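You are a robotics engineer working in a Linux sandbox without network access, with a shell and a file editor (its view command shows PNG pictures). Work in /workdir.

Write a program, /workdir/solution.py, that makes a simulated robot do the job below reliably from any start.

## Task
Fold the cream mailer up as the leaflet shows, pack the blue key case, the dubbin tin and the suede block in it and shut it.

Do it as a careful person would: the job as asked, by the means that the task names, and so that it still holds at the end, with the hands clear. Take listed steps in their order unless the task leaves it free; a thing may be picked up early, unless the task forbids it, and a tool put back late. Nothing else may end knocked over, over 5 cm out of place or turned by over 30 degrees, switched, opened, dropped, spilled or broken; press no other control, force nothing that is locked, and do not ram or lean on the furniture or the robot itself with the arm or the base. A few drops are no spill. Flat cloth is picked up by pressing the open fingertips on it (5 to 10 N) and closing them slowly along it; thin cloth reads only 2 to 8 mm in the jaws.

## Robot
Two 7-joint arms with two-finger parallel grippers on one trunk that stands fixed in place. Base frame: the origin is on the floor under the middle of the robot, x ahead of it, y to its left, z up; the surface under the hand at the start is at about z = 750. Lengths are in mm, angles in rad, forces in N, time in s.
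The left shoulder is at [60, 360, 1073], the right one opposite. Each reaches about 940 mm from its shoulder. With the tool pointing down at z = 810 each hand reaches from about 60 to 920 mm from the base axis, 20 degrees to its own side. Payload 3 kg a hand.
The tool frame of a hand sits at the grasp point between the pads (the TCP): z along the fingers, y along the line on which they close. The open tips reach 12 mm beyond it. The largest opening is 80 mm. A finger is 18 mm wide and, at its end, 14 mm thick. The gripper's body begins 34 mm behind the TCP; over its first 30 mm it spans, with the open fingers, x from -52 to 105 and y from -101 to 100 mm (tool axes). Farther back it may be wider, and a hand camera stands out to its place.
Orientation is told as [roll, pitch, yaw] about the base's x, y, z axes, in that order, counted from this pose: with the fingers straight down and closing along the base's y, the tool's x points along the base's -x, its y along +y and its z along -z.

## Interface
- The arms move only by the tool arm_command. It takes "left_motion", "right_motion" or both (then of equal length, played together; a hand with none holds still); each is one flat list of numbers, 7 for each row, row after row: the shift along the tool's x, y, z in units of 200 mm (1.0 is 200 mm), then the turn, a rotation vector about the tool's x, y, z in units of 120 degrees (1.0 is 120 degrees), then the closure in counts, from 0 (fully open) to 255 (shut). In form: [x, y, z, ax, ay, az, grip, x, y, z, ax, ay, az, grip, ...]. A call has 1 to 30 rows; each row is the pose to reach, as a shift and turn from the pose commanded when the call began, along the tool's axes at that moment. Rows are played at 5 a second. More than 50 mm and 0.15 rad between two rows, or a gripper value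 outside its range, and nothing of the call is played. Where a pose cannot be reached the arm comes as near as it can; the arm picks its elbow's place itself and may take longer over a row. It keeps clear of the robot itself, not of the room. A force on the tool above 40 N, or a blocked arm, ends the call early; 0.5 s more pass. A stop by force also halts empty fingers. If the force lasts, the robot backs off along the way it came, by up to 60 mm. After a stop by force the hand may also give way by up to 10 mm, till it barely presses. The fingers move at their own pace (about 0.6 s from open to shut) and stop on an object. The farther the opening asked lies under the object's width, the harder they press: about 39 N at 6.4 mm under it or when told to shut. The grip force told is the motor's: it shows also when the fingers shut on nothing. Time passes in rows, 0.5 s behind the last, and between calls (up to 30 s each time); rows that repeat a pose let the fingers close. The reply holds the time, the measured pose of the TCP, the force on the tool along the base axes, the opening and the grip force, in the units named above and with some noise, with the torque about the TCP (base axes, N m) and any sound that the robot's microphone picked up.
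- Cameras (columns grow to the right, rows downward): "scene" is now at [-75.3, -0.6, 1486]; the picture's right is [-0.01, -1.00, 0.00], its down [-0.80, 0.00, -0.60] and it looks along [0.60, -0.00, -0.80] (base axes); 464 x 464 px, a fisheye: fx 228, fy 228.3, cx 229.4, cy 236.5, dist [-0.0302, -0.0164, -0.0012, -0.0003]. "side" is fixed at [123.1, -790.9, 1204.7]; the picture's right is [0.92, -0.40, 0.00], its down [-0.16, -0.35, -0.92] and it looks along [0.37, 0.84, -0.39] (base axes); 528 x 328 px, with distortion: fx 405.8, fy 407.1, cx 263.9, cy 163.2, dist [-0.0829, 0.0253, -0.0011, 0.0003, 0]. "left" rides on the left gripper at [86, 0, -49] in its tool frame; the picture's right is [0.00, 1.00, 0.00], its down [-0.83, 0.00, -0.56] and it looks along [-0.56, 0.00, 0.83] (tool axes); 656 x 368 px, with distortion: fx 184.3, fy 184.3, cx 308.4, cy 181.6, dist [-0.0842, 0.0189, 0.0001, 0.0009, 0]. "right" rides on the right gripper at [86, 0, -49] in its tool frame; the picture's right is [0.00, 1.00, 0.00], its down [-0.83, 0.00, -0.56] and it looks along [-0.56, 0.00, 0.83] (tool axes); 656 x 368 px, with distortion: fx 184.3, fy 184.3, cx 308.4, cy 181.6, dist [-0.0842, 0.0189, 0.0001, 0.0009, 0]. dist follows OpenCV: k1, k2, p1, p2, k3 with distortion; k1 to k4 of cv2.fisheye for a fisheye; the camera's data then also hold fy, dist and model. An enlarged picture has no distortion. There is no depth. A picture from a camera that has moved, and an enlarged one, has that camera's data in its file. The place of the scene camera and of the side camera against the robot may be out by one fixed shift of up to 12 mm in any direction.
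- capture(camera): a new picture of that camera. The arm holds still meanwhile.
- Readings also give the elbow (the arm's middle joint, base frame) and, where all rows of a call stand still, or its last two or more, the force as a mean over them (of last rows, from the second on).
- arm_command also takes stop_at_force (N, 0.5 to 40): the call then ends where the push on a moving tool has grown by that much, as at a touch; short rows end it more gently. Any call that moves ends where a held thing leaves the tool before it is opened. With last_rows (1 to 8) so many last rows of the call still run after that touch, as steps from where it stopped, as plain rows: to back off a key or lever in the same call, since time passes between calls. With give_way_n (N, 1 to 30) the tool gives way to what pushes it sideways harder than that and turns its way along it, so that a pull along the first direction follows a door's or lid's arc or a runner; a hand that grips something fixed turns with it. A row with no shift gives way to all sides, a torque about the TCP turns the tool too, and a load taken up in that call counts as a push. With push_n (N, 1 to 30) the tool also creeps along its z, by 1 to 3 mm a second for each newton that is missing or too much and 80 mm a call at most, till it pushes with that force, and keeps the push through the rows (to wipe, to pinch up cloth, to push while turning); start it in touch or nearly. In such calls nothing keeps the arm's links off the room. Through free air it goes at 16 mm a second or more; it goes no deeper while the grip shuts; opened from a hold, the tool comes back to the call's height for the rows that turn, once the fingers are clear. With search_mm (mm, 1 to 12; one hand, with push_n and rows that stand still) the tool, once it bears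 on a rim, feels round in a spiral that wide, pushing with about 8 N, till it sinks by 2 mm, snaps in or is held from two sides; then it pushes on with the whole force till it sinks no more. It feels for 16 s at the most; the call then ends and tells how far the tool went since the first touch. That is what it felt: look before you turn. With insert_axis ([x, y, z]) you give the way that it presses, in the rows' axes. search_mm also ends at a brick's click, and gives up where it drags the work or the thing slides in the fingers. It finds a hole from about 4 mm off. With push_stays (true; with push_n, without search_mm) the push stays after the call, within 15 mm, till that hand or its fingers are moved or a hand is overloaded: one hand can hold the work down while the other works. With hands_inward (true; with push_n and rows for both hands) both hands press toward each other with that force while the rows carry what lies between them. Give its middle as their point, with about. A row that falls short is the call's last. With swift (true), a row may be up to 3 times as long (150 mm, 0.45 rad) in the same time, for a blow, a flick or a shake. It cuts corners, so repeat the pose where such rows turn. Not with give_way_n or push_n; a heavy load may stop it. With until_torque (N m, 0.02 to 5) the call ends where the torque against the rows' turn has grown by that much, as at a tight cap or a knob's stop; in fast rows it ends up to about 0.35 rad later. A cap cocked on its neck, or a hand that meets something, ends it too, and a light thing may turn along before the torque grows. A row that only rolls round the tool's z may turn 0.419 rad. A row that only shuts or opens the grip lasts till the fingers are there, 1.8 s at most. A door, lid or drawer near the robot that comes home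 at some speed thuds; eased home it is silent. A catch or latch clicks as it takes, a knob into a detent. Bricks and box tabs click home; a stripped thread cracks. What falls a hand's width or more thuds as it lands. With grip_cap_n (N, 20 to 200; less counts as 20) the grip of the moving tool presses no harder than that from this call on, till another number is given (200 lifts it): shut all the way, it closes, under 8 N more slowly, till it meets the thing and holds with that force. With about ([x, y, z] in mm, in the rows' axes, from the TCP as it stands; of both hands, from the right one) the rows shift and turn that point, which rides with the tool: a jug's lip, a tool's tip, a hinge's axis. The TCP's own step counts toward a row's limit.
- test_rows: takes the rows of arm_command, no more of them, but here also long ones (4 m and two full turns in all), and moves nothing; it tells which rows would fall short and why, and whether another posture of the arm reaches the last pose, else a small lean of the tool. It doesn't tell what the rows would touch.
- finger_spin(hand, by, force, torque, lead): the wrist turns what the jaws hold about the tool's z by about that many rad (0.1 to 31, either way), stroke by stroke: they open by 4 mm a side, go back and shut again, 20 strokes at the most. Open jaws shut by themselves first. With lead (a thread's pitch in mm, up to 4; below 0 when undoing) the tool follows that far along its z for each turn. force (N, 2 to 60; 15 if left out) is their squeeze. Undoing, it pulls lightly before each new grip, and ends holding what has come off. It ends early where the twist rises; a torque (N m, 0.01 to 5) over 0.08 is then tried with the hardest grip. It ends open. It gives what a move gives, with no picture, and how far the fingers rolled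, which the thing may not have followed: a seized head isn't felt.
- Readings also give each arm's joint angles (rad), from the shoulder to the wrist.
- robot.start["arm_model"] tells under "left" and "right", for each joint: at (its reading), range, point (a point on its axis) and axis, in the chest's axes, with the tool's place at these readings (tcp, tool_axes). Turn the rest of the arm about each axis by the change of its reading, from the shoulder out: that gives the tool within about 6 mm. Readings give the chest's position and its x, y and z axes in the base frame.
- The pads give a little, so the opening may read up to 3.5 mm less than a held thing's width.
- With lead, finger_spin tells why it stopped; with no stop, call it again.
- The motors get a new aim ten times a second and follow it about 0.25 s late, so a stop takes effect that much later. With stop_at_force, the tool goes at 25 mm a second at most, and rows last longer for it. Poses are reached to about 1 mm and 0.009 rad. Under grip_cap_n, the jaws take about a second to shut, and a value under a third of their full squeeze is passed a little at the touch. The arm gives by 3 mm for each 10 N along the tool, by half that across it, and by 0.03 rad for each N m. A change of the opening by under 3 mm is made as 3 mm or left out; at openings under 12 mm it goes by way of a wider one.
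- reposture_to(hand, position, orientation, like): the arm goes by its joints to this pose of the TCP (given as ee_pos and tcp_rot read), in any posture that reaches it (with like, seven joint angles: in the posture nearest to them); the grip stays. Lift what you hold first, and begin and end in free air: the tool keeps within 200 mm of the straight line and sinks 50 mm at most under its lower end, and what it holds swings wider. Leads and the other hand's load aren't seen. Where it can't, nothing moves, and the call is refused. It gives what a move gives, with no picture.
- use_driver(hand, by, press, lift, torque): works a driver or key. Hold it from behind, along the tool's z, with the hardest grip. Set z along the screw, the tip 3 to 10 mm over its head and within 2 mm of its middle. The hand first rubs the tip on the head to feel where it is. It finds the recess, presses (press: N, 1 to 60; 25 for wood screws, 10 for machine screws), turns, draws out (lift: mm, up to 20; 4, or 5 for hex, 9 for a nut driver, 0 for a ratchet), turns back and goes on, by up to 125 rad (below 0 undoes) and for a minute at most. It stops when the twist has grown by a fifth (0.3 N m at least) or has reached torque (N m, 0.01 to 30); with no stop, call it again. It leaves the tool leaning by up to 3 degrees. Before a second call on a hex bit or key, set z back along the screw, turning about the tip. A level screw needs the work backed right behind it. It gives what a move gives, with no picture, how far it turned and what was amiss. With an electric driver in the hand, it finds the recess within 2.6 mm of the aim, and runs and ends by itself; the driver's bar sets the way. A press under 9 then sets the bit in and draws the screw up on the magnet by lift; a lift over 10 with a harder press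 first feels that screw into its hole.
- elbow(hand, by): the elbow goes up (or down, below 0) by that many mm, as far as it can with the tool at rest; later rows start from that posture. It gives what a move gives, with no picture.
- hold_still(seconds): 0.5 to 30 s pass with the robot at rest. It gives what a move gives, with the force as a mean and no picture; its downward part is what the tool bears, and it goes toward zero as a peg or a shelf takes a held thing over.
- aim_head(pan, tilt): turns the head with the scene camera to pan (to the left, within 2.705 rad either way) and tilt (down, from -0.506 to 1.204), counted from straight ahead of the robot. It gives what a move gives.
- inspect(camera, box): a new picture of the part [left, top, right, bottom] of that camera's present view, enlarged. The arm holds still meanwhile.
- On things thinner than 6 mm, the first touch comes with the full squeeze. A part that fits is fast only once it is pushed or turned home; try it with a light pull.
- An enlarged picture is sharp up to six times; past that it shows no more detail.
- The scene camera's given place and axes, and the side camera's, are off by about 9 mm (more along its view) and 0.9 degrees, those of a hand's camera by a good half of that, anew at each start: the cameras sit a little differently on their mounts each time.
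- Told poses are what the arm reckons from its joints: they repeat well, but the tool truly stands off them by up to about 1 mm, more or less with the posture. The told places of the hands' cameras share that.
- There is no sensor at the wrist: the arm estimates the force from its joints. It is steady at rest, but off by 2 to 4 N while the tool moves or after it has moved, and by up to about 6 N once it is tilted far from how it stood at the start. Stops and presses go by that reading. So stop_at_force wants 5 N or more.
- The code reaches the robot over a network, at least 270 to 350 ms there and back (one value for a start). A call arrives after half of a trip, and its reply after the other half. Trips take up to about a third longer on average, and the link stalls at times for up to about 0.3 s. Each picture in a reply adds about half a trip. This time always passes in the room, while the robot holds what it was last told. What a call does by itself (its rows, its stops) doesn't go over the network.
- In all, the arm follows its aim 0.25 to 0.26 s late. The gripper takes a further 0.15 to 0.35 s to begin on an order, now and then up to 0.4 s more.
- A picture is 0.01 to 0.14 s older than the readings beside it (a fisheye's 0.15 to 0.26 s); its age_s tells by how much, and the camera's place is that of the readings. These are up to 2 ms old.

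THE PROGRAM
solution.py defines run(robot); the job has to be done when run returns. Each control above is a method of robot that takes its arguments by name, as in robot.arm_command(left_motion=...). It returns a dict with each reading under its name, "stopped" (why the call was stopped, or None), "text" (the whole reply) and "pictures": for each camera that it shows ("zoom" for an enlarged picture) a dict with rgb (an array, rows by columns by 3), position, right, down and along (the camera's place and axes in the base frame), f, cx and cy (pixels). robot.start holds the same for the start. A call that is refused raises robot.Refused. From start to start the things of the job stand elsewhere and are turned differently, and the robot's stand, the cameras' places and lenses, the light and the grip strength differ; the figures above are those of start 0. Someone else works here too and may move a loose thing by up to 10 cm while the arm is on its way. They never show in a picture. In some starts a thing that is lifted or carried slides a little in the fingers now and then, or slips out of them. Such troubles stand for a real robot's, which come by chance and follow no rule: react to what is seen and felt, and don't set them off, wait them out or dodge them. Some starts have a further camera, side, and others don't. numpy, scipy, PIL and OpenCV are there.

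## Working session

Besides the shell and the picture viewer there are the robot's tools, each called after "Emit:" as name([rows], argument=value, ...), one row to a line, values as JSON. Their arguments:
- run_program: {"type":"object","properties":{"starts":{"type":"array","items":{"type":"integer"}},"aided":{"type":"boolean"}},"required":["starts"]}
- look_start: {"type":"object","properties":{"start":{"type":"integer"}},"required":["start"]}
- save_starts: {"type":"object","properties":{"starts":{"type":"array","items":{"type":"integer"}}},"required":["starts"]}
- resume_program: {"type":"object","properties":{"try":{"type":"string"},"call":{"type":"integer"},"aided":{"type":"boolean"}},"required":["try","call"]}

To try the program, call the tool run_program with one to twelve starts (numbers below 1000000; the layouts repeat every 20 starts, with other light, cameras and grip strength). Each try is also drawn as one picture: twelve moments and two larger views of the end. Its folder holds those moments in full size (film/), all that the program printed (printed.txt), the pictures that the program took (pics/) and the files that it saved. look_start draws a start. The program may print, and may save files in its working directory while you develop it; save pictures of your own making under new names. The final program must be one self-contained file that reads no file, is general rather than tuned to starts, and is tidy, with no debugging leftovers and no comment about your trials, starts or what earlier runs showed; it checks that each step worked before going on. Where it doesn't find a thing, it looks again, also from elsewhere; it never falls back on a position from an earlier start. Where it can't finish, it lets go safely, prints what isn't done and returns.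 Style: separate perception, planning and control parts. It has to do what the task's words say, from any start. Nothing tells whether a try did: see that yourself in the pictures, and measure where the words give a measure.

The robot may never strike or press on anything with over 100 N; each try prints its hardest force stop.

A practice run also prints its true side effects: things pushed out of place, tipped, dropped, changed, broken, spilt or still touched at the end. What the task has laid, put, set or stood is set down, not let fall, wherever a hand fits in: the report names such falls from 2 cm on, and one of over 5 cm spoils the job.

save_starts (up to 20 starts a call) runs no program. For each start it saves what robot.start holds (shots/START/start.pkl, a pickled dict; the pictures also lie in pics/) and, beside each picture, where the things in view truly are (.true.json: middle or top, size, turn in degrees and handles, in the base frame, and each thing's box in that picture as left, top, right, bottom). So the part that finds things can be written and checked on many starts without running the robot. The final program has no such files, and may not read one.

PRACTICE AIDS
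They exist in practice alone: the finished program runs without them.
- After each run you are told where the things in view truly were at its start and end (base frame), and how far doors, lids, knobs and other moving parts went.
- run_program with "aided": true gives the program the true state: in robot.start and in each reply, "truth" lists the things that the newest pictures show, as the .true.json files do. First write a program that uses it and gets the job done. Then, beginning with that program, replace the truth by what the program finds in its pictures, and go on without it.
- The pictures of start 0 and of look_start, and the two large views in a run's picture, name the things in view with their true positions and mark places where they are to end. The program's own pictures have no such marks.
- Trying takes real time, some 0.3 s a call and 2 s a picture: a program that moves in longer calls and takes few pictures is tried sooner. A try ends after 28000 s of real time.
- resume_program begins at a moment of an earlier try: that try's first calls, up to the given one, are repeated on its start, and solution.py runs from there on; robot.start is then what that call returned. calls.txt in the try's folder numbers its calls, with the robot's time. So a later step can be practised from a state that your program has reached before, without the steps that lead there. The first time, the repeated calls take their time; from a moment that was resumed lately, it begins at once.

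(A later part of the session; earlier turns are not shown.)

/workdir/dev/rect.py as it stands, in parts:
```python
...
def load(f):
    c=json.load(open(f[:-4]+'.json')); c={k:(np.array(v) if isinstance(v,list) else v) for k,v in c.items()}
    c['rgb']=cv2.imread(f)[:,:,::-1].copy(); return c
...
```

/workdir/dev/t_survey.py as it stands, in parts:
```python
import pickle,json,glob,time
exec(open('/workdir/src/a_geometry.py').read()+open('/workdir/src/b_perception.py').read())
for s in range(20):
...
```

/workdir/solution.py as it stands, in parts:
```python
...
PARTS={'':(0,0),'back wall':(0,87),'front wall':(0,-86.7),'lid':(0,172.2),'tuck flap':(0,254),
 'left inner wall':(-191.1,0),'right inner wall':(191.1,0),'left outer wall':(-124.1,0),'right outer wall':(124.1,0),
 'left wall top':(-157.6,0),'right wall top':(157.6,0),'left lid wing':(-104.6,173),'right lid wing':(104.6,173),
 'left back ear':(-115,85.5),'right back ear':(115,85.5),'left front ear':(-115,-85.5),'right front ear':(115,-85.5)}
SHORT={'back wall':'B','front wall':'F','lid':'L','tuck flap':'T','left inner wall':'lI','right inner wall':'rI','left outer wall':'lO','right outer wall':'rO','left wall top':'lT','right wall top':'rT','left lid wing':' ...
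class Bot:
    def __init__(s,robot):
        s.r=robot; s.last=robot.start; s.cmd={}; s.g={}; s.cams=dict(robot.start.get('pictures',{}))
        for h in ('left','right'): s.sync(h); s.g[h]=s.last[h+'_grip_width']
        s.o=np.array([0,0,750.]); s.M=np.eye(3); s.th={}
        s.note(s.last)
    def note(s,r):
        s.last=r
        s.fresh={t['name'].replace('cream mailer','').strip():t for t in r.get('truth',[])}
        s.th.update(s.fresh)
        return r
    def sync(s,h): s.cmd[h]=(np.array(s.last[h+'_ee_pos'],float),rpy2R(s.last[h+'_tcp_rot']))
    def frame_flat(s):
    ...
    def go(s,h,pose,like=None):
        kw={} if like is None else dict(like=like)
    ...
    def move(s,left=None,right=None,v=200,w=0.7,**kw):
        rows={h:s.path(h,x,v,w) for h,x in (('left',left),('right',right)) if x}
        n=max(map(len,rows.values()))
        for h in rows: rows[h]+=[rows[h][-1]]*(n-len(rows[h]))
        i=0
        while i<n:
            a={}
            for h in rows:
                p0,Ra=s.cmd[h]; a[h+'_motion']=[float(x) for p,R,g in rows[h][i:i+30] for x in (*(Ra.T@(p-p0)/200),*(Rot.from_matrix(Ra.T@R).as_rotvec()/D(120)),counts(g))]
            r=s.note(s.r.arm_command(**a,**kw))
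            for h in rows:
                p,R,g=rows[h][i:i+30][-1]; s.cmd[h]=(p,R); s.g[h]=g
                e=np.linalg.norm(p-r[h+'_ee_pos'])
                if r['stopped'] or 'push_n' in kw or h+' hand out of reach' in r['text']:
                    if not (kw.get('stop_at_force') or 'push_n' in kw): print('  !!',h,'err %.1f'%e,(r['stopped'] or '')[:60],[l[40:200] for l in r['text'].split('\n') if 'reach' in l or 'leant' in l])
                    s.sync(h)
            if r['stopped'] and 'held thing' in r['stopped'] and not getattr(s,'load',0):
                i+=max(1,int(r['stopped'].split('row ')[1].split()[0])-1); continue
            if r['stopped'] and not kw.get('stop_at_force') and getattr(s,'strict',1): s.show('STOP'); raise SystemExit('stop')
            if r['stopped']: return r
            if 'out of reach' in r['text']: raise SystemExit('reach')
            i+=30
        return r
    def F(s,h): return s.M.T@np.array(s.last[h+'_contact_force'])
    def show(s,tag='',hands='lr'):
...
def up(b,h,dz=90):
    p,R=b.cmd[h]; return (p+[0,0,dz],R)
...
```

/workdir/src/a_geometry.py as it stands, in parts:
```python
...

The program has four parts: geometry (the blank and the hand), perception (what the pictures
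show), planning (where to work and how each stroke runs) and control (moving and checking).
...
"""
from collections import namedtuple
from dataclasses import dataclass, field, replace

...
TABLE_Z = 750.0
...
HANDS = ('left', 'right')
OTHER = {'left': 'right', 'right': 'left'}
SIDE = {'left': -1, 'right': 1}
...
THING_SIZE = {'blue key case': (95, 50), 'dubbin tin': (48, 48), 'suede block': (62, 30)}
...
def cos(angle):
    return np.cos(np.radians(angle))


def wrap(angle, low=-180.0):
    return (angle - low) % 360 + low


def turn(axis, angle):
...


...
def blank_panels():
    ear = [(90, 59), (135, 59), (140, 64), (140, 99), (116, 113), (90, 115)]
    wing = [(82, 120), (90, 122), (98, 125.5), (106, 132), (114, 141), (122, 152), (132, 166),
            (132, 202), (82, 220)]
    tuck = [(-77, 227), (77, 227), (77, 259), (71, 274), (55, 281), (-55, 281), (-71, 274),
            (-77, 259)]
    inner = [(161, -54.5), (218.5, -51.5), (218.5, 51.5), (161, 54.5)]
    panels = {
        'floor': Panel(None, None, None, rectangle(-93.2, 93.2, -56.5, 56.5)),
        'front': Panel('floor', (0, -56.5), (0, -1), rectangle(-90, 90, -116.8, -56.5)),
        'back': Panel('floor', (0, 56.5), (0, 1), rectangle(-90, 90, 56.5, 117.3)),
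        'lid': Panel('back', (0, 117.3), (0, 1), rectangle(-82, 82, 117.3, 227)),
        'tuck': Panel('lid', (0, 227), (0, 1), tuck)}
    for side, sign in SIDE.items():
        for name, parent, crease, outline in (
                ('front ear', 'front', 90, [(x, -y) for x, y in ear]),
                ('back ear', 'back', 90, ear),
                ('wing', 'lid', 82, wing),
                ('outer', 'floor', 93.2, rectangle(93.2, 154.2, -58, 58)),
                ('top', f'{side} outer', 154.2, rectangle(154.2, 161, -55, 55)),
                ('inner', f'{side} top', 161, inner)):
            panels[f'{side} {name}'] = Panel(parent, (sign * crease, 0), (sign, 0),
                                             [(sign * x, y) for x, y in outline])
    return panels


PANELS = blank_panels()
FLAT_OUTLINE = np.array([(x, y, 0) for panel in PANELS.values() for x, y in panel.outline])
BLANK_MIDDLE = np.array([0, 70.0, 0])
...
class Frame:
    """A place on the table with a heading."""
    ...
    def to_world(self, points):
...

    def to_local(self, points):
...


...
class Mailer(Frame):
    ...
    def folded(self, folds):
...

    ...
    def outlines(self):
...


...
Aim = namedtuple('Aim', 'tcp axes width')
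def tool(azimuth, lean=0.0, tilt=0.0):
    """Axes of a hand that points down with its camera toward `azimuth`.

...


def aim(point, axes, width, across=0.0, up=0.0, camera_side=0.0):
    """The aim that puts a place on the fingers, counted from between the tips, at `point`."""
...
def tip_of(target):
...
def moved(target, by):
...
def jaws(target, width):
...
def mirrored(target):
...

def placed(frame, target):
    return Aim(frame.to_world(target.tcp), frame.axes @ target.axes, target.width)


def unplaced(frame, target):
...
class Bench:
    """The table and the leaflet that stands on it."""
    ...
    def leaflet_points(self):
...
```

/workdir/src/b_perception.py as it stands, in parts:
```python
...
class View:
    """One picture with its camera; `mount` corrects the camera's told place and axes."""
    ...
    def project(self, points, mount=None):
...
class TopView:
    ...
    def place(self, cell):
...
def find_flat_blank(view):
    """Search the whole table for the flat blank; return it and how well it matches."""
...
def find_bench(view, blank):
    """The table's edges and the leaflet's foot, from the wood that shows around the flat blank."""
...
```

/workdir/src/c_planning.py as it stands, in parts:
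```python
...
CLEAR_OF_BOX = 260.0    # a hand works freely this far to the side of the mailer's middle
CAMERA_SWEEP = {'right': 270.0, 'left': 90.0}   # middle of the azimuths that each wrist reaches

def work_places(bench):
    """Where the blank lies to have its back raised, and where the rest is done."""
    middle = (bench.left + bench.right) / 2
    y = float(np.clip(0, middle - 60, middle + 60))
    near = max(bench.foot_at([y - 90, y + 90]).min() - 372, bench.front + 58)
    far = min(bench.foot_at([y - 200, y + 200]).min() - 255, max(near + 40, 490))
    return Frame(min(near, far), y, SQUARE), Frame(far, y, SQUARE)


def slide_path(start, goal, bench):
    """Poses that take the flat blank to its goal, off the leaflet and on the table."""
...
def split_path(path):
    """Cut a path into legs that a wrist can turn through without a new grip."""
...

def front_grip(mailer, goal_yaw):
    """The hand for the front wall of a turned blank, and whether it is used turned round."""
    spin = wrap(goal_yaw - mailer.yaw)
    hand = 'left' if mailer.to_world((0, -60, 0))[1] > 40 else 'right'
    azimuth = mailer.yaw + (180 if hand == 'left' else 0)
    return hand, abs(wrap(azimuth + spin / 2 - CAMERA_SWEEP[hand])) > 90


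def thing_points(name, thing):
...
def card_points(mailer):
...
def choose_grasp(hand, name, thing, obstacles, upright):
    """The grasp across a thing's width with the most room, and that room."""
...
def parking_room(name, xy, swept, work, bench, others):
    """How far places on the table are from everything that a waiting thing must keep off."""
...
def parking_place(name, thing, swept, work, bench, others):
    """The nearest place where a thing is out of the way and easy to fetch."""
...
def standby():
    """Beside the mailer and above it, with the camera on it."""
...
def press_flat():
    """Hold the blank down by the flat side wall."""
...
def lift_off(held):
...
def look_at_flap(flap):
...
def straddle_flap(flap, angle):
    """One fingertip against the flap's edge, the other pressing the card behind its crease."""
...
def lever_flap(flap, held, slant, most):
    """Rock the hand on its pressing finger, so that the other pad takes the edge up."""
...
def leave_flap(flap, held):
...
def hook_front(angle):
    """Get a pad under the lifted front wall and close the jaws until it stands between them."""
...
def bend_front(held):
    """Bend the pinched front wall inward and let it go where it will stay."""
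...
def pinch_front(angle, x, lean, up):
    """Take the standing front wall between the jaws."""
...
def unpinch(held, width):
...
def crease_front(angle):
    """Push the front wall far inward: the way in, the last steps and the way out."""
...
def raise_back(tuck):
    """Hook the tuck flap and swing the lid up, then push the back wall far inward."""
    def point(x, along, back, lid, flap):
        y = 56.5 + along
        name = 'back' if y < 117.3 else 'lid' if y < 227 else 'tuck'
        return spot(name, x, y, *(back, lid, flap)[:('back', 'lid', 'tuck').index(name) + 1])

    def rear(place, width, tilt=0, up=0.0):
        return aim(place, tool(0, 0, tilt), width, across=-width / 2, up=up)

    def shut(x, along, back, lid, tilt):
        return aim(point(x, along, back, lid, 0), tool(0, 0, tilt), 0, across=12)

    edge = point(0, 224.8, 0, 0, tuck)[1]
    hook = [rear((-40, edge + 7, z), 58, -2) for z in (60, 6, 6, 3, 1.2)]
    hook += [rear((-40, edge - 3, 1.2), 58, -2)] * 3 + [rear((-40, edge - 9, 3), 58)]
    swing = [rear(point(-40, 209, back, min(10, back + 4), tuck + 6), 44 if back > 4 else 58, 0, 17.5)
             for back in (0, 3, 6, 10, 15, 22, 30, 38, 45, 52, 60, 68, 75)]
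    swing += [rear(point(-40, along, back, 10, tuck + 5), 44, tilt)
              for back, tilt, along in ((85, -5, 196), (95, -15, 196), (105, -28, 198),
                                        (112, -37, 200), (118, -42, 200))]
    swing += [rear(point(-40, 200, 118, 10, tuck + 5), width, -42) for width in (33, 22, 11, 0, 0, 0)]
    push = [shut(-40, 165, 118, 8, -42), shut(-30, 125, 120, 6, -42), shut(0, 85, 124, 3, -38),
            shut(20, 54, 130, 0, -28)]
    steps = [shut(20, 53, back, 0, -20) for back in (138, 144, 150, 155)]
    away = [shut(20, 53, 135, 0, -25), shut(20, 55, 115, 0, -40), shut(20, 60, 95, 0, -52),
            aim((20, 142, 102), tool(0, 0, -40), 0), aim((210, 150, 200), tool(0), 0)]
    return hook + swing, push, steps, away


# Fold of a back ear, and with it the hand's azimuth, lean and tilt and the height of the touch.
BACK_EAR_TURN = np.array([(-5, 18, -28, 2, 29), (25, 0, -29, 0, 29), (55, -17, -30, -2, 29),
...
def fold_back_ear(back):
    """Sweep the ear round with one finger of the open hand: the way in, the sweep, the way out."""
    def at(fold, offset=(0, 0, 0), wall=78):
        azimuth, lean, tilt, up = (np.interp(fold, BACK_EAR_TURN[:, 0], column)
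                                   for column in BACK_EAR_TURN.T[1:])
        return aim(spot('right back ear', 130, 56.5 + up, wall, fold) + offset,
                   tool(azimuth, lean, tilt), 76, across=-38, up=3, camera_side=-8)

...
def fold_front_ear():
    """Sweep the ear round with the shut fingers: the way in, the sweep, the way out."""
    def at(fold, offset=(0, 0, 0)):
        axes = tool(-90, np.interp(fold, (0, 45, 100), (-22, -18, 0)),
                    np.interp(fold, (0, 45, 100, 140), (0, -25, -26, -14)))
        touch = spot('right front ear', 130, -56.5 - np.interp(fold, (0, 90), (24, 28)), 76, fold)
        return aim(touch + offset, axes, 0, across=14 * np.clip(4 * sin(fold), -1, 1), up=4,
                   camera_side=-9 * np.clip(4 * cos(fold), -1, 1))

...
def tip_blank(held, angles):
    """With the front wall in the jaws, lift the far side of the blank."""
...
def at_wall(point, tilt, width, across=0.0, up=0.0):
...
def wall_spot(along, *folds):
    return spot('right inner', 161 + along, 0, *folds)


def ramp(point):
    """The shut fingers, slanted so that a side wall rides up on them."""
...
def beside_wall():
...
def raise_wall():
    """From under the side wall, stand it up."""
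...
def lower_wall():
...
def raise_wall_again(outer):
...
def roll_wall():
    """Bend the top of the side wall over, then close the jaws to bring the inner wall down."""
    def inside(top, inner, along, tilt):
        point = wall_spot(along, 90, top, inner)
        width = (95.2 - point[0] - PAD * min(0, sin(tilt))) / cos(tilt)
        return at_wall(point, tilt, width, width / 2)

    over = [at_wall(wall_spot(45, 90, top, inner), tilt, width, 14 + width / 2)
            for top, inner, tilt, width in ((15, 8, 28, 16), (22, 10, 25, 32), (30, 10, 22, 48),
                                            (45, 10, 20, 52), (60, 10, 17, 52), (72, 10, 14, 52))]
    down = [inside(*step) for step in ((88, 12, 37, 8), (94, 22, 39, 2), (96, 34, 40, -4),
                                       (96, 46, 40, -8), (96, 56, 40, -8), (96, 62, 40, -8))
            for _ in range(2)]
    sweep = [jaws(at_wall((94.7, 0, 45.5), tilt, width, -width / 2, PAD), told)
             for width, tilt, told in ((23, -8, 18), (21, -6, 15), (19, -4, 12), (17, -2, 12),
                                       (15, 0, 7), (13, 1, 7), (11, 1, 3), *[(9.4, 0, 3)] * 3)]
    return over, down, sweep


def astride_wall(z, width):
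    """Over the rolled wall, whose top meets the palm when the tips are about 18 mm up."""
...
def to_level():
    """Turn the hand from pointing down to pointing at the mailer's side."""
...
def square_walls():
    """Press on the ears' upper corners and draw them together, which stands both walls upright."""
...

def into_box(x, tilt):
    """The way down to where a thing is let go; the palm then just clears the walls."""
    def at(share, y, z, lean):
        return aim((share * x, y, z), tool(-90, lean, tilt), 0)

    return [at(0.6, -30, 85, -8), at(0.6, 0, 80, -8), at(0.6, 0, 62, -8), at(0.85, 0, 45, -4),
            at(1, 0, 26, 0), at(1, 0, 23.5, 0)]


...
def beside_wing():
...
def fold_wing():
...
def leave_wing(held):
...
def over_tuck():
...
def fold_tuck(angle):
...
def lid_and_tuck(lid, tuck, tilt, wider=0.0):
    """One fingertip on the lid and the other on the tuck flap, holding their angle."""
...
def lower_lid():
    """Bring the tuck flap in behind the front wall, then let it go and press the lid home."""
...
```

```bash
cd /workdir; python3 - <<'EOF'
import re
p='src/a_geometry.py'; s=open(p).read()
s=s.replace('''def placed(frame, target):''','''def flipped(target):
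    """The same fingers in the same places, with the camera on the other side."""
    return target._replace(axes=target.axes @ np.diag([-1.0, -1, 1]))


def azimuth_of(target):
    return np.degrees(np.arctan2(target.axes[0, 1], -target.axes[1, 1]))


def placed(frame, target):''')
open(p,'w').write(s)
p='src/c_planning.py'; s=open(p).read()
s=s.replace('''def work_places(bench):''','''def aside(hand):
    """Where a hand neither hides the table nor is in the other one's way."""
    return Aim(np.array([380.0, -430 * SIDE[hand], 1030]), tool(CAMERA_SWEEP[hand]), 80)


def over_blank(hand, blank, azimuth):
    x, y, _ = blank.to_world(BLANK_MIDDLE)
    return aim((x + 55 * cos(azimuth) - 15, y - 160 * SIDE[hand], TABLE_Z + 210), tool(azimuth), 80)


def route(hand, start, goal):
    """The way from one aim to another that turns the wrist round the side it can go."""
    first, last = (wrap(azimuth_of(target) - CAMERA_SWEEP[hand]) for target in (start, goal))
    if abs(first - last) < 150:
        return [goal, goal]
    halfway = tool(CAMERA_SWEEP[hand] + (first + last) / 2)
    return [Aim((start.tcp + goal.tcp) / 2, halfway, goal.width), goal, goal]


def work_places(bench):''')
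s=s.replace('''def into_box(x, tilt):''','''def leave_walls():
    return [aim((x, 0, z), tool(180, 87), width, camera_side=-9)
            for x, z, width in ((88, 66, 40), (100, 74, 60), (150, 90, 80))] + to_level()[::-1]


# Where each thing goes along the mailer, and the tilt of the hand that keeps its palm off the walls.
BERTHS = {'blue key case': (-43, -12), 'dubbin tin': (42, 12), 'suede block': (0, 0)}


def gateway(side):
    """A point on the way between the box and a thing that passes in front of the lid's wings."""
    return aim((side * CLEAR_OF_BOX, -30, 95), tool(-90), 0)


def into_box(x, tilt):''')
open(p,'w').write(s)
EOF
cat > src/d_control.py <<'EOF'


# =================================================================================================
# Control
# =================================================================================================

class Failed(Exception):
    """A step did not work and could not be put right."""


class Blocked(Exception):
    """A motion ended early."""


class Arms:
    """Turns aims into rows for the robot and keeps its latest readings."""

    def __init__(self, robot):
        self.robot, self.reading = robot, robot.start
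        self.told = {hand: self.at(hand) for hand in HANDS}

    def at(self, hand):
        rotation = Rotation.from_euler('xyz', self.reading[f'{hand}_tcp_rot']).as_matrix()
        return Aim(np.array(self.reading[f'{hand}_ee_pos']), rotation @ tool(180),
                   self.reading[f'{hand}_grip_width'])

    def settle(self, hand):
        self.told[hand] = jaws(self.at(hand), self.told[hand].width)

    def steps(self, hand, aims, speed):
        """Aims a fifth of a second apart that run through the given ones."""
        steps, last = [], self.told[hand]
        for target in aims:
            shift = target.tcp - last.tcp
            spin = Rotation.from_matrix(last.axes.T @ target.axes).as_rotvec()
            count = int(max(np.linalg.norm(shift) / (speed / 5), np.linalg.norm(spin) / 0.14) - 1e-6) + 1
            steps += [Aim(last.tcp + share * shift,
                          last.axes @ Rotation.from_rotvec(share * spin).as_matrix(), target.width)
                      for share in np.arange(1, count + 1) / count]
            last = target
        return steps

    def rows(self, hand, steps):
        tcp, axes, _ = self.told[hand]
        return [float(number) for step in steps for number in (
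            *((step.tcp - tcp) @ axes / 200),
            *(Rotation.from_matrix(axes.T @ step.axes).as_rotvec(degrees=True) / 120),
            np.clip(255 * (1 - step.width / 80), 0, 255))]

    def play(self, strokes, speed=200, carrying=False, **options):
        """Play a stroke on one hand or on both; card that slips from the jaws does not end it."""
        while any(strokes.values()):
            steps = {hand: self.steps(hand, aims, speed) for hand, aims in strokes.items()}
            count = max(map(len, steps.values()))
            steps = {hand: own + own[-1:] * (count - len(own)) for hand, own in steps.items()}
            self.reading = self.robot.arm_command(
                **{f'{hand}_motion': self.rows(hand, own[:30]) for hand, own in steps.items()},
                **options)
            stopped, short = self.reading['stopped'], 'out of reach' in self.reading['text']
            for hand, own in steps.items():
                self.told[hand] = own[:30][-1]
                if stopped or short:
                    self.settle(hand)
            done = 30
            if stopped and 'held thing' in stopped and not carrying:
                done = int(re.search(r'row (\d+)', stopped)[1])
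            elif stopped or short:
                raise Blocked(stopped or 'a pose was out of reach')
            strokes = {hand: own[done:] for hand, own in steps.items()}

    def travel(self, goals, **options):
        """Move through free air."""
        self.play({hand: route(hand, self.told[hand], goal) for hand, goal in goals.items()},
                  **options)
        for hand in goals:
            self.settle(hand)


class Hand:
    """One hand, playing strokes on the mailer."""

    def __init__(self, name, job):
        self.name, self.job, self.arms = name, job, job.arms
        self.flipped = False

    def own(self, target):
        target = flipped(target) if self.flipped else target
        return mirrored(target) if self.name == 'left' else target

    def in_world(self, stroke):
        return {self.name: [placed(self.job.mailer, self.own(target)) for target in stroke]}

    def play(self, stroke, speed=200, **options):
        self.arms.play(self.in_world(stroke), speed, **options)

    def travel(self, target):
        self.arms.travel({self.name: placed(self.job.mailer, self.own(target))})

    def press(self, steps, force, speed=200):
        """Go on step by step until the hand pushes down with this force."""
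        for step in steps:
            if self.push > force:
                break
            self.play([step, step], speed)

    def back_off(self):
        """Let go and draw back, whatever the hand was doing."""
        here = self.arms.at(self.name)
        opened = jaws(here, min(80, here.width + 25))
        drawn = moved(opened, 6 * Z - 70 * here.axes[:, 2])
        for stroke in ([moved(opened, 6 * Z)] * 3, [drawn, moved(drawn, 70 * Z)]):
            with suppress(Blocked):
                self.arms.play({self.name: stroke}, 120, grip_cap_n=200)
        self.arms.settle(self.name)

    @property
    def held(self):
        return self.own(unplaced(self.job.mailer, self.arms.told[self.name]))

    @property
    def width(self):
        return self.arms.at(self.name).width

    @property
    def height(self):
        return tip_of(self.arms.at(self.name))[2] - TABLE_Z

    @property
    def push(self):
        return self.arms.reading[f'{self.name}_contact_force'][2]


class Eyes:
    """Takes the pictures and keeps the corrections of the cameras' mounts."""

    def __init__(self, robot, arms):
        self.robot, self.arms = robot, arms
        self.mounts = {camera: np.zeros(6) for camera in ('scene', *HANDS)}
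        self.wholes = {hand: (View(hand, robot.start['pictures'][hand]), arms.at(hand))
                       for hand in HANDS}

    def view(self, camera, picture):
        return View(camera, picture, self.mounts[camera], [self.arms.at(hand) for hand in HANDS])

    def overview(self):
        self.robot.aim_head(pan=0.0, tilt=0.93)
        view = self.view('scene', self.robot.capture(camera='scene')['pictures']['scene'])
        self.wholes['scene'] = view, None
        return view

    def closeup(self, camera, points):
        """An enlarged picture of the part of a camera's view that holds some points."""
        whole, then = self.wholes[camera]
        if camera == 'scene':
            self.robot.aim_head(pan=0.0, tilt=0.93)
        else:
            now = self.arms.at(camera)
            points = (points - now.tcp) @ now.axes @ then.axes.T + then.tcp
        pixels, size = whole.project(points), np.array([whole.width, whole.height])
        low = np.clip(pixels.min(0) - 8, 0, size - 60)
        high = np.clip(pixels.max(0) + 8, low + 60, size)
        reply = self.robot.inspect(camera=camera, box=[int(edge) for edge in (*low, *high)])
        return self.view(camera, reply['pictures']['zoom'])


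class Job:
    """The steps of the task, each checked before the next begins."""

    def __init__(self, robot):
        self.arms = Arms(robot)
        self.eyes = Eyes(robot, self.arms)
        self.left, self.right = Hand('left', self), Hand('right', self)
        self.mailer = self.bench = self.near = self.far = None
        self.things = {}

    def steps(self):
        return [('look the table over', self.survey),
                ('clear the work place', self.clear_place),
                ('stand the front wall up', self.stand_front),
                ('stand the back wall up', self.stand_back),
                ('turn the ears in', self.turn_ears),
                ('roll the right wall over', self.roll_first_wall),
                ('roll the left wall over', self.roll_second_wall),
                ('pack the things', self.pack),
                ('shut the lid', self.shut)]

    def let_go(self):
        for hand in (self.left, self.right):
            hand.back_off()

    # ----- looking -------------------------------------------------------------------------------

    def look(self, expected=None, cameras=('scene', *HANDS)):
        """Bring the mailer up to date; `expected` holds guesses for the folds just worked on."""
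        guess = self.mailer.folded(expected or {})
        views = [self.eyes.closeup(camera, np.vstack(guess.outlines())) for camera in cameras]
        self.mailer = self.fit(guess, views, list(expected or {}))

    def fold(self, name):
        return self.mailer.folds[name]

    def until(self, done, action, hands, tries, trouble):
        """Repeat an action until it has worked, drawing the hands back whenever it is blocked."""
        for _ in range(tries):
            if done():
                return
            try:
                action()
            except Blocked:
                for hand in hands:
                    hand.back_off()
                self.look(self.mailer.folds)
        if not done():
            raise Failed(trouble)

    def stand_by(self, *hands):
        self.arms.travel({hand.name: placed(self.mailer, hand.own(standby())) for hand in hands})

    def survey(self):
        self.arms.travel({hand: aside(hand) for hand in HANDS})
        overview = self.eyes.overview()
        self.mailer, match = find_flat_blank(overview)
        if match < 0.4:
            raise Failed('the blank does not show')
        views = [self.eyes.closeup('scene', self.mailer.to_world(1.1 * FLAT_OUTLINE))]
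        for azimuth in (180, 0):
            self.arms.travel({hand: over_blank(hand, self.mailer, azimuth) for hand in HANDS})
            views += [self.eyes.closeup(hand, self.mailer.to_world(1.1 * FLAT_OUTLINE))
                      for hand in HANDS]
        self.calibrate(views)
        self.arms.travel({hand: aside(hand) for hand in HANDS})
        overview.mount = self.eyes.mounts['scene']
        self.bench = find_bench(overview, self.mailer)
        self.near, self.far = work_places(self.bench)
        for name in THING_SIZE:
            self.things[name] = self.locate(name)

    # ----- moving the things ---------------------------------------------------------------------

    def hand_for(self, place):
        return self.left if place.y > self.far.y else self.right

    def obstacles(self, name):
        others = [thing_points(other, thing) for other, thing in self.things.items() if other != name]
        return np.vstack([card_points(self.mailer), self.bench.leaflet_points(), *others])

    def pick_up(self, name, hand, upright):
        """Take a thing and lift it a little; return the aim at which it left the table."""
        for _ in range(4):
            thing = self.things[name]
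            grasp, _ = choose_grasp(hand.name, name, thing, self.obstacles(name), upright)
            self.arms.travel({hand.name: moved(grasp, -100 * grasp.axes[:, 2])})
            seen = self.things[name] = self.locate(name, hand.name)
            if np.hypot(seen.x - thing.x, seen.y - thing.y) < 20:
                break
        grasp, _ = choose_grasp(hand.name, name, seen, self.obstacles(name), upright)
        self.arms.play({hand.name: [moved(grasp, -back * grasp.axes[:, 2]) for back in (60, 22, 22)]})
        self.arms.play({hand.name: [grasp] + [jaws(grasp, 0)] * 4}, 50, grip_cap_n=200)
        if abs(hand.width - THING_SIZE[name][1] + 1.5) > 5:
            raise Blocked(f'the jaws missed the {name}')
        return jaws(grasp, 0)

    def park(self, name, place):
        hand = self.hand_for(self.things[name])
        grasp = self.pick_up(name, hand, upright=False)
        lean = np.degrees(np.arcsin(np.clip(grasp.axes[2, 0], -1, 1)))
        goal = aim(place.to_world((0, 0, tip_of(grasp)[2] - TABLE_Z + 0.5)), tool(180, lean), 0)
        self.arms.play({hand.name: [moved(grasp, 8 * Z), moved(grasp, 32 * Z),
                                    *route(hand.name, moved(grasp, 32 * Z), moved(goal, 32 * Z)),
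                                    moved(goal, 8 * Z), goal]}, 150, carrying=True)
        self.things[name] = place
        opened = jaws(goal, THING_SIZE[name][1] + 24)
        self.arms.play({hand.name: [opened] * 3 + [moved(opened, -100 * goal.axes[:, 2])]})
        self.arms.settle(hand.name)
        self.things[name] = self.locate(name, hand.name)

    def clear_place(self):
        """Move the things that lie where the blank or the hands will go."""
        poses = slide_path(self.mailer, self.near, self.bench) + [self.mailer, self.far]
        swept = np.vstack([card_points(Mailer(pose.x, pose.y, pose.yaw))[::3] for pose in poses])
        for name in THING_SIZE:
            hand = self.hand_for(self.things[name])
            others = [thing for other, thing in self.things.items() if other != name]

            def out_of_the_way():
                thing = self.things[name]
                xy = np.array([(thing.x, thing.y)])
                return parking_room(name, xy, swept, self.far, self.bench, [])[0] > 0

            def move_it():
                self.work_alone(hand)
                self.park(name, parking_place(name, self.things[name], swept, self.far, self.bench,
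                                              others))

            self.until(out_of_the_way, move_it, [hand], 4, f'the {name} is in the way')

    # ----- the front and back walls --------------------------------------------------------------

    def work_alone(self, hand):
        other = OTHER[hand.name]
        if np.linalg.norm(self.arms.told[other].tcp - aside(other).tcp) > 20:
            self.arms.travel({other: aside(other)})

    def front_hand(self, goal_yaw):
        name, turned = front_grip(self.mailer, goal_yaw)
        hand = getattr(self, name)
        self.work_alone(hand)
        hand.flipped = turned
        hand.travel(look_at_flap('front'))
        self.look(cameras=('scene', name))
        return hand

    def pry(self, hand, flap):
        """Lift the edge of a flap that lies flat, far enough to get a finger under it."""
        def lever():
            angle = self.fold(flap)
            stroke, slant = straddle_flap(flap, angle)
            hand.play(stroke, grip_cap_n=200)
            if hand.push < 21:
                hand.play([moved(hand.held, (hand.push - 23) / 2.3 * Z)] * 2)
            hand.play([jaws(moved(hand.held, -0.05 * row * Z), stroke[-1].width - 5)
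                       for row in range(1, 5)], grip_cap_n=20)
            hand.play(lever_flap(flap, jaws(hand.held, hand.width), slant, 24 if angle < 3 else 32))
            hand.play(leave_flap(flap, jaws(hand.held, hand.width)), grip_cap_n=200)
            self.arms.settle(hand.name)
            self.look({flap: angle + 10}, ('scene', hand.name))

        self.until(lambda: self.fold(flap) >= 20, lever, [hand], 6, f'the {flap} flap stays flat')

    def slide(self, goal):
        """Draw the blank to a place by its standing front wall."""
        def there():
            return (np.hypot(self.mailer.x - goal.x, self.mailer.y - goal.y) < 12
                    and abs(wrap(self.mailer.yaw - goal.yaw)) < 5)

        def draw():
            leg = split_path(slide_path(self.mailer, goal, self.bench))[0]
            hand = self.front_hand(leg[-1].yaw)
            hand.play(pinch_front(self.fold('front'), 35, 0, 30), grip_cap_n=200)
            grip = hand.own(hand.held)
            self.arms.play({hand.name: [placed(pose, moved(grip, 1.5 * Z))
                                        for pose in finely([self.mailer, *leg[1:]])]
                            + [placed(leg[-1], grip)]})
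            self.mailer = Mailer(leg[-1].x, leg[-1].y, leg[-1].yaw, self.mailer.folds)
            hand.play(unpinch(hand.held, 64))
            self.arms.settle(hand.name)
            self.look({'front': self.fold('front') + 2}, ('scene', hand.name))

        self.until(there, draw, [self.left, self.right], 4, 'the blank did not slide into place')
        self.left.flipped = self.right.flipped = False

    def hold_flat(self, hand):
        hand.play(press_flat())

    def leave_flat(self, hand):
        hand.play(lift_off(hand.held))
        self.stand_by(hand)

    def stand_front(self):
        hand = self.front_hand(self.mailer.yaw)

        def hook():
            self.pry(hand, 'front')
            hand.play(hook_front(self.fold('front')), grip_cap_n=20)
            hand.play(bend_front(hand.held))
            hand.travel(look_at_flap('front'))
            self.look({'front': 60}, ('scene', hand.name))

        self.until(lambda: self.fold('front') > 45, hook, [hand], 3, 'the front wall does not stand')
        self.slide(self.near)
        self.stand_by(self.left, self.right)
        self.look()

        def crease():
            way_in, push, steps, away = crease_front(self.fold('front'))
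            self.right.play(way_in)
            self.right.play(push, 80)
            self.right.press(steps, 12, 15)
            self.right.play(away, 100)
            self.stand_by(self.right)
            self.look({'front': 75}, ('scene', 'right'))

        self.hold_flat(self.left)
        self.until(lambda: self.fold('front') > 68, crease, [self.right], 2,
                   'the front wall springs back')

    def stand_back(self):
        def swing():
            self.right.travel(look_at_flap('tuck'))
            self.look(cameras=('scene', 'right'))
            self.pry(self.right, 'tuck')
            hook, push, steps, away = raise_back(self.fold('tuck'))
            self.right.play(hook)
            self.right.play(push, 120)
            self.right.press(steps, 24, 12)
            self.right.play(away, 120)
            self.stand_by(self.right)
            self.look({'back': 75, 'lid': 0, 'tuck': 21}, ('scene', 'right'))

        self.until(lambda: self.fold('back') > 55, swing, [self.right], 3,
                   'the back wall does not stand')
        self.leave_flat(self.left)
        self.slide(self.far)

    def turn_ears(self):
        self.stand_by(self.left, self.right)
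        self.look()
        for worker, holder in ((self.right, self.left), (self.left, self.right)):
            self.hold_flat(holder)
            for wall in ('back', 'front'):
                ear = f'{worker.name} {wall} ear'

                def sweep():
                    way_in, turning, away = (fold_back_ear(self.fold('back')) if wall == 'back'
                                             else fold_front_ear())
                    worker.play(way_in)
                    worker.play(turning, 100)
                    worker.play(away)
                    self.stand_by(worker)
                    self.look({ear: 80, wall: 72}, ('scene', worker.name))

                self.until(lambda: self.fold(ear) > 65, sweep, [worker], 3, f'the {ear} springs back')
            self.leave_flat(holder)

    # ----- the side walls ------------------------------------------------------------------------

    def hold_front(self, hand):
        hand.play(pinch_front(self.fold('front'), 60, -30, 36), grip_cap_n=200)
        if not 0.8 < hand.width < 6:
            raise Blocked('the jaws missed the front wall')

    def leave_front(self, hand):
        hand.play(unpinch(hand.held, 56))
        self.stand_by(hand)

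    def raise_flat_wall(self, worker, holder):
        """Tip the blank so that the worker gets under the side wall, and stand that up."""
        self.hold_front(holder)
        level = holder.held
        worker.travel(ramp((235, 0, 110)))
        self.arms.play({**holder.in_world(tip_blank(level, (4, 8, 12))),
                        **worker.in_world([ramp((235, 0, 66))])})
        worker.play([ramp((212, 0, 64))])
        self.arms.play({**holder.in_world(tip_blank(level, (9, 6, 3, 0))),
                        **worker.in_world([ramp((x, 0, 64)) for x in (210, 208, 205, 201)])})
        worker.play(raise_wall(), 120)

    def roll_and_lock(self, hand):
        over, down, sweep = roll_wall()
        hand.play(over, 120)
        hand.play(down + sweep, grip_cap_n=200)
        for _ in range(3):
            hand.play([astride_wall(z, 15) for z in (26, 26, 26, 23, 21, 20)] + [astride_wall(20, 3)] * 5)
            if hand.width < 10.5:
                hand.play([astride_wall(z, 3) for z in (18, 16, 14, 12, 10, 10)])
                hand.press([astride_wall(z, 3) for z in (8, 6)], 28)
                if hand.height < 19.3:
                    break
        if hand.height > 18.2:
            hand.play([astride_wall(19, 3)] + [astride_wall(19, 15)] * 3)
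            self.arms.settle(hand.name)
            hand.play([astride_wall(z, 15) for z in (17, 15, 13, 11, 9, 9)])
            hand.press([astride_wall(z, 15) for z in (7, 5.5)], 28)
        hand.play([astride_wall(20, hand.held.width)] + [astride_wall(20, 50)] * 3
                  + [astride_wall(30, 50), at_wall((100, -10, 110), 0, 50)])
        self.stand_by(hand)

    def wall_locked(self, side):
        return (abs(self.fold(f'{side} outer') - 90) < 8
                and abs(self.fold(f'{side} top') + self.fold(f'{side} inner') - 180) < 10)

    def roll_first_wall(self):
        def roll():
            if self.fold('right outer') < 25:
                self.raise_flat_wall(self.right, self.left)
                self.right.play(lower_wall(), 150)
                self.leave_front(self.left)
                self.stand_by(self.right)
                self.look({'right outer': 45, 'right top': 3, 'right inner': 3, 'front': 72})
            way_in, squeeze = square_walls()
            self.left.play(to_level() + way_in)
            idle = self.left.push
            self.left.play(squeeze)
            self.left.press([moved(squeeze[-1], -depth * Z) for depth in (1, 2, 3)], idle + 9)
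            self.right.travel(beside_wall())
            self.right.play(raise_wall_again(self.fold('right outer')), 120)
            self.roll_and_lock(self.right)
            self.left.play(leave_walls())
            self.stand_by(self.left)
            self.look({'right outer': 90, 'right top': 90, 'right inner': 90, 'front': 88, 'back': 88,
                       'right front ear': 90, 'right back ear': 90})

        self.look()
        self.until(lambda: self.wall_locked('right'), roll, [self.right, self.left], 2,
                   'the right wall does not lock')

    def roll_second_wall(self):
        def roll():
            if self.fold('left outer') < 25:
                self.raise_flat_wall(self.left, self.right)
            else:
                self.hold_front(self.right)
                self.left.travel(beside_wall())
                self.left.play(raise_wall_again(self.fold('left outer')), 120)
            self.roll_and_lock(self.left)
            self.leave_front(self.right)
            self.look({'left outer': 90, 'left top': 90, 'left inner': 90, 'front': 89, 'back': 89,
                       'left front ear': 90, 'left back ear': 90})

        self.until(lambda: self.wall_locked('left'), roll, [self.left, self.right], 2,
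                   'the left wall does not lock')

    # ----- packing and shutting ------------------------------------------------------------------

    def in_box(self, name):
        x, y, _ = self.mailer.to_local(self.things[name].origin)
        return abs(x) < 80 and abs(y) < 50

    def put_in(self, name):
        hand = self.hand_for(self.things[name])
        gate = placed(self.mailer, gateway(SIDE[hand.name]))
        self.arms.travel({hand.name: jaws(moved(gate, 40 * Z), 80)})
        grasp = self.pick_up(name, hand, upright=True)
        way = [placed(self.mailer, target) for target in into_box(*BERTHS[name])]
        lifted = moved(grasp, 40 * Z)
        self.arms.play({hand.name: [moved(grasp, 8 * Z), lifted, *route(hand.name, lifted, gate),
                                    *way, way[-1]]}, 150, carrying=True)
        out = [jaws(target, hand.width + 6) for target in way[-1:] * 3 + way[-3::-1]]
        self.arms.play({hand.name: out + [jaws(moved(gate, 40 * Z), 80)]}, 150)
        self.things[name] = Frame(*tip_of(way[-1])[:2], self.mailer.yaw + 90)
        self.stand_by(hand)
        self.look()
        self.things[name] = self.locate(name)

    def pack(self):
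        for name in BERTHS:
            self.until(lambda: self.in_box(name), lambda: self.put_in(name), [self.left, self.right],
                       6, f'the {name} is not in the box')

    def turn_wing(self, hand):
        way_in, folding = fold_wing()
        hand.play([aim((220, -30, 150), tool(-90), 0), beside_wing(), *way_in])
        hand.play(folding, 80)

    def shut(self):
        left, right = self.left, self.right
        self.hold_front(left)
        self.turn_wing(right)
        left.play(unpinch(left.held, 50))
        self.turn_wing(left)
        left.play(leave_wing(left.held), 120)
        way_in, folding = fold_tuck(self.fold('tuck'))
        left.play(over_tuck() + way_in)
        left.play(folding, 80)
        left.play([lid_and_tuck(0, tuck, -25) for tuck in (135, 125, 112, 112, 112)])
        right.play(leave_wing(right.held), 120)
        lowering, pressing = lower_lid()
        left.play(lowering, 80)
        left.play(pressing, 60)
        left.play(lift_off(left.held))
        right.play([aim((220, -30, 150), tool(-90), 80)])
        self.stand_by(left, right)
        self.look({'lid': 90, 'tuck': 90, 'left wing': 90, 'right wing': 90})
        if self.fold('lid') < 85:
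            raise Failed('the lid stands open')


def run(robot):
    job = Job(robot)
    steps = job.steps()
    for number, (_, step) in enumerate(steps):
        try:
            step()
        except (Failed, Blocked, robot.Refused) as trouble:
            job.let_go()
            print(f'Stopped: {trouble}. Not done: {", ".join(name for name, _ in steps[number:])}.')
            return
    print('The mailer is folded, packed and shut.')
EOF
python3 - <<'EOF'
p='/workdir/src/a_geometry.py'; s=open(p).read()
s=s.replace('from collections import namedtuple\n','import re\nfrom collections import namedtuple\nfrom contextlib import suppress\n')
open(p,'w').write(s)
p='/workdir/src/c_planning.py'; s=open(p).read()
s=s.replace('''def front_grip(mailer''','''def finely(path):
    """Poses along a path at which no part of the blank moves fast, easing in and out."""
    poses = np.array([(pose.x, pose.y, pose.yaw) for pose in path])
    poses[:, 2] = np.unwrap(poses[:, 2], period=360)
    steps = np.diff(poses, axis=0)
    along = np.r_[0, np.cumsum(np.hypot(*steps[:, :2].T) + 4.4 * np.abs(steps[:, 2]) + 1e-6)]
    count = int(along[-1] / 24) + 1
    stops = np.r_[0, 0.3, 1:count, count - 0.3, count] / count * along[-1]
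    return [Frame(*(np.interp(stop, along, column) for column in poses.T)) for stop in stops]


def front_grip(mailer''')
open(p,'w').write(s)
EOF
cat > dev/aid.py <<'EOF'


# ---------------------------------------------------------------- development aid
import pickle, sys, time, base64, traceback
TRUE_NAMES={'back wall':'back','front wall':'front','lid':'lid','tuck flap':'tuck'}
SHORT={'back':'B','front':'F','lid':'L','tuck':'T'}
for _s in HANDS:
    for _a,_b,_c in (('inner wall','inner','I'),('outer wall','outer','O'),('wall top','top','T'),('lid wing','wing','W'),('back ear','back ear','b'),('front ear','front ear','f')):
        TRUE_NAMES[f'{_s} {_a}']=f'{_s} {_b}'; SHORT[f'{_s} {_b}']=_s[0]+_c
LOG=open('log.txt','w')
def log(*a): print(*a,file=LOG,flush=True)
def fm(a,d=0): return '('+' '.join('%.*f'%(d,x) for x in a)+')'
class Spy:
    def __init__(s,robot):
        s.r=robot; s.start=robot.start; s.Refused=robot.Refused; s.n=CALL0; s.true={}; s.fresh={}; s.job=None; s.t=0; s.note(robot.start)
    def note(s,r):
        s.t=r.get('time_s',s.t)
        s.fresh={}
        for t in r.get('truth',[]) or []:
            n=t['name'].replace('cream mailer','').strip(); s.fresh[TRUE_NAMES.get(n,n)]=t
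        s.true.update(s.fresh)
    def __getattr__(s,name):
        def call(**kw):
            r=getattr(s.r,name)(**kw); s.n+=1; s.note(r)
            if name=='arm_command':
                f=sys._getframe(1); tags=[]
                while f:
                    if f.f_code.co_name not in ('play','travel','call','<lambda>','until','run','_run','press') and f.f_globals is globals(): tags.append('%s:%d'%(f.f_code.co_name,f.f_lineno))
                    f=f.f_back
                m=s.job.mailer or Frame(0,0,0); o=''
                for h in HANDS:
                    if h+'_motion' in kw or abs(r[h+'_contact_force'][2])>8:
                        R=Rotation.from_euler('xyz',r[h+'_tcp_rot']).as_matrix()@tool(180)
                        o+=' %s%s%s w%.1f'%(h[0].upper(),fm(m.to_local(np.array(r[h+'_ee_pos'])+12*R[:,2]),1),fm(np.array(r[h+'_contact_force'])@m.axes),r[h+'_grip_width'])
                tm=s.fresh.get('')
                if tm: o+=' | %s y%.0f t%s'%(fm(m.to_local(tm['centre'])),wrap(tm['yaw']-m.yaw),tm['tilt'])
                o+=' '+' '.join('%s=%d'%(SHORT[n],s.fresh[n]['now']) for n in SHORT if n in s.fresh and abs(s.fresh[n]['now'])>.9)
                ex=[l[:150] for l in r['text'].split('\n') if any(k in l for k in ('heard','sound','leant','out of reach'))]
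                log('#%d %.0fs %s%s'%(s.n,s.t,tags[0] if tags else '',o),*ex,('!! '+r['stopped'][:90]) if r['stopped'] else '')
            return r
        return call
    def mailer(s,old):
        m=s.true['']; PV={'back':(0,56.5),'front':(0,-56.5),'left outer':(-93.2,0),'right outer':(93.2,0)}
        ok=[n for n in PV if n in s.true and s.stamp(n)]
        A=np.array([(0,0)]+[PV[n] for n in ok],float); B=np.array([m['centre'][:2]]+[s.true[n]['pivot'][:2] for n in ok],float); a=A-A.mean(0); b=B-B.mean(0); y=m['yaw']
        if len(A)>3: y+=np.clip(wrap(np.degrees(np.arctan2((a[:,0]*b[:,1]-a[:,1]*b[:,0]).sum(),(a*b).sum()))-y),-.5,.5)*.6
        o=B.mean(0)-turn(Z,y)[:2,:2]@A.mean(0)
        return Mailer(o[0],o[1],y,{n:(float(s.true[n]['now']) if n in s.true else old.folds[n]) for n in PANELS})
    def stamp(s,n): return n in s.now
def dump(tag,**k):
    pickle.dump(k,open('%03d_%s.pkl'%(SPY.n,tag),'wb'))
def pack_views(views):
    return [(v.camera,{k:(cv2.imencode('.png',x)[1] if k=='rgb' else x) for k,x in v.picture.items()},[tuple(h) for h in v.hands]) for v in views]
_view=Eyes.view
def view(self,camera,picture):
    SPY.now=getattr(SPY,'now',set())|set(SPY.fresh); return _view(self,camera,picture)
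Eyes.view=view
def plain(m): return (m.x,m.y,m.yaw,dict(m.folds))
def show_fit(tag,est,true):
    log('   %s at %s'%(tag,fm((est.x,est.y,est.yaw),1)),*(['err',fm((*true.to_local(est.origin)[:2],wrap(est.yaw-true.yaw)),1)] if true else []),' '.join('%s=%d'%(SHORT[n],est.folds[n])+('[%+d]'%(est.folds[n]-true.folds[n]) if true and n in SPY.now and abs(est.folds[n]-true.folds[n])>2.5 else '') for n in SHORT if abs(est.folds[n])>1.5 or true and abs(true.folds[n])>2.5))
_fit,_calibrate,_locate,_look=(getattr(Job,n,None) for n in ('fit','calibrate','locate','look'))
def look(self,*a,**k):
    SPY.now=set(); _look(self,*a,**k)
def fit(self,guess,views,loose):
    true=SPY.mailer(guess) if '' in SPY.true else None
    t=time.process_time(); est=true if CHEAT else _fit(self,guess,views,loose)
    if SAVE: dump('look',guess=plain(guess),loose=loose,views=pack_views(views),true=true and plain(true),fresh=SPY.now,raw=SPY.true,mounts=self.eyes.mounts,est=plain(est))
    show_fit('look %.1fs'%(time.process_time()-t),est,None if CHEAT else true); return est
def calibrate(self,views):
    true=SPY.mailer(self.mailer) if '' in SPY.true else None
    if SAVE: dump('calib',guess=plain(self.mailer),views=pack_views(views),true=true and plain(true),raw=SPY.true,overview=pack_views([self.eyes.wholes['scene'][0]]))
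    if CHEAT: self.mailer=true
    else: _calibrate(self,views)
    show_fit('calib',self.mailer,None if CHEAT else true)
def locate(self,name,camera='scene'):
    if not CHEAT:
        f=_locate(self,name,camera); t=SPY.true.get(name)
        log('   %s by %s at %s'%(name,camera,fm((f.x,f.y,f.yaw))),*(['err',fm((f.x-t['centre'][0],f.y-t['centre'][1],(f.yaw-t['yaw']+90)%180-90),1),'z',t['centre'][2]-750,'tilt',t['tilt']] if t else [])); return f
    t=SPY.true[name]; c=np.array(t['centre'],float)
    v=self.eyes.closeup(camera,c+[(x,y,0) for x in (-130,130) for y in (-130,130)])
    t=SPY.true[name]
    if SAVE: dump('thing',name=name,views=pack_views([v]),raw=SPY.true,mailer=plain(self.mailer))
    log('   %s at %s z%d tilt %s'%(name,fm((*t['centre'][:2],t['yaw'])),t['centre'][2]-750,t['tilt']),'' if name in SPY.fresh else 'STALE')
    return Frame(*t['centre'][:2],t['yaw'])
Job.look,Job.fit,Job.calibrate,Job.locate=look,fit,calibrate,locate
def state(job):
    return dict(mailer=plain(job.mailer),bench=(job.bench.front,job.bench.right,job.bench.left,job.bench.foot),things={n:(t.x,t.y,t.yaw) for n,t in job.things.items()},
        told={h:tuple(a) for h,a in job.arms.told.items()},mounts=job.eyes.mounts,true=SPY.true,reading={k:v for k,v in job.arms.reading.items() if k not in('pictures','truth')},
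        wholes={c:({k:(x.shape if k=='rgb' else x) for k,x in v.picture.items()},a and tuple(a)) for c,(v,a) in job.eyes.wholes.items()})
def run(robot):
    global SPY
    SPY=Spy(robot); SPY.now=set()
    if STATE:
        st=pickle.loads(base64.b64decode(STATE)); pics={c:{**p,'rgb':np.zeros(p['rgb'],np.uint8)} for c,(p,a) in st['wholes'].items()}
        SPY.start={**st['reading'],'pictures':pics}
    job=SPY.job=Job(SPY)
    if STATE:
        job.mailer=Mailer(*st['mailer']); job.bench=Bench(*st['bench']); job.near,job.far=work_places(job.bench); job.things={n:Frame(*t) for n,t in st['things'].items()}
        job.arms.told={h:Aim(*a) for h,a in st['told'].items()}; job.eyes.mounts=st['mounts']; SPY.true={**st['true'],**SPY.true}
        job.eyes.wholes={c:(View(c,pics[c]),a and Aim(*a)) for c,(p,a) in st['wholes'].items()}
    t0=time.time()
    for i,(name,step) in list(enumerate(job.steps()))[FIRST:LAST]:
        log('== STEP %d %s (call %d)'%(i,name,SPY.n))
        if i: pickle.dump((SPY.n,state(job)),open('state%d.pkl'%i,'wb'))
        try: step()
        except (Failed,Blocked,robot.Refused) as e:
            log('FAILED',repr(e)); print('FAILED step',i,str(e)[:100],'call',SPY.n); job.let_go(); return
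        except Exception:
            log(traceback.format_exc()); print(traceback.format_exc()[-600:]); return
        if i==0: log('   bench',fm((job.bench.front,job.bench.right,job.bench.left,*job.bench.foot.ravel())),'near',fm((job.near.x,job.near.y)),'far %.0f'%job.far.x)
    pickle.dump((SPY.n,state(job)),open('state%d.pkl'%(i+1),'wb'))
    print('OK %.0f s, real %.0f s'%(SPY.t,time.time()-t0))
EOF
cat > build.py <<'EOF'
# usage: build.py final | dev [cheat] [nosave] [from=RUN:STEP] [last=N] [extra=file]
import sys,glob,pickle,base64
a=sys.argv[1:]; o=dict(x.split('=') for x in a if '=' in x)
s=''.join(open(f).read() for f in sorted(glob.glob('/workdir/src/*.py')))
if a[0]=='dev':
    call,st,first=0,'',0
    if 'from' in o:
        r,first=o['from'].split(':'); d=glob.glob('/workdir/runs/%s_*'%r)[0]
        call,st=pickle.load(open(glob.glob(d+'/**/state%s.pkl'%first,recursive=True)[0],'rb')); st=base64.b64encode(pickle.dumps(st)).decode(); print('resume',d.split('/')[-1],'call',call)
    s+='\nCHEAT,SAVE,CALL0,FIRST,LAST,STATE=%r,%r,%d,%d,%s,%r\n'%('cheat' in a,'nosave' not in a,call,int(first),o.get('last'),st)+open('/workdir/dev/aid.py').read()
    if 'extra' in o: s+=open(o['extra']).read()
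compile(s,'solution.py','exec'); open('/workdir/solution.py','w').write(s); print(len(s.split('\n')),'lines')
EOF
python3 build.py dev cheat; python3 -c "
exec(open('solution.py').read().split('CHEAT,SAVE')[0])
print(tool(180)); 
for az in (0,30,180,270): print(azimuth_of(aim((0,0,0),tool(az,20,10),0)))
print(np.degrees(np.arcsin(tool(40,20)[2,0])))
"
```

```text
1619 lines
[[-1.0000000e+00  1.2246468e-16  0.0000000e+00]
 [ 1.2246468e-16  1.0000000e+00  0.0000000e+00]
 [ 0.0000000e+00  0.0000000e+00 -1.0000000e+00]]
3.451178397018843
33.451178397018836
-176.54882160298118
-86.54882160298118
19.999999999999996
```

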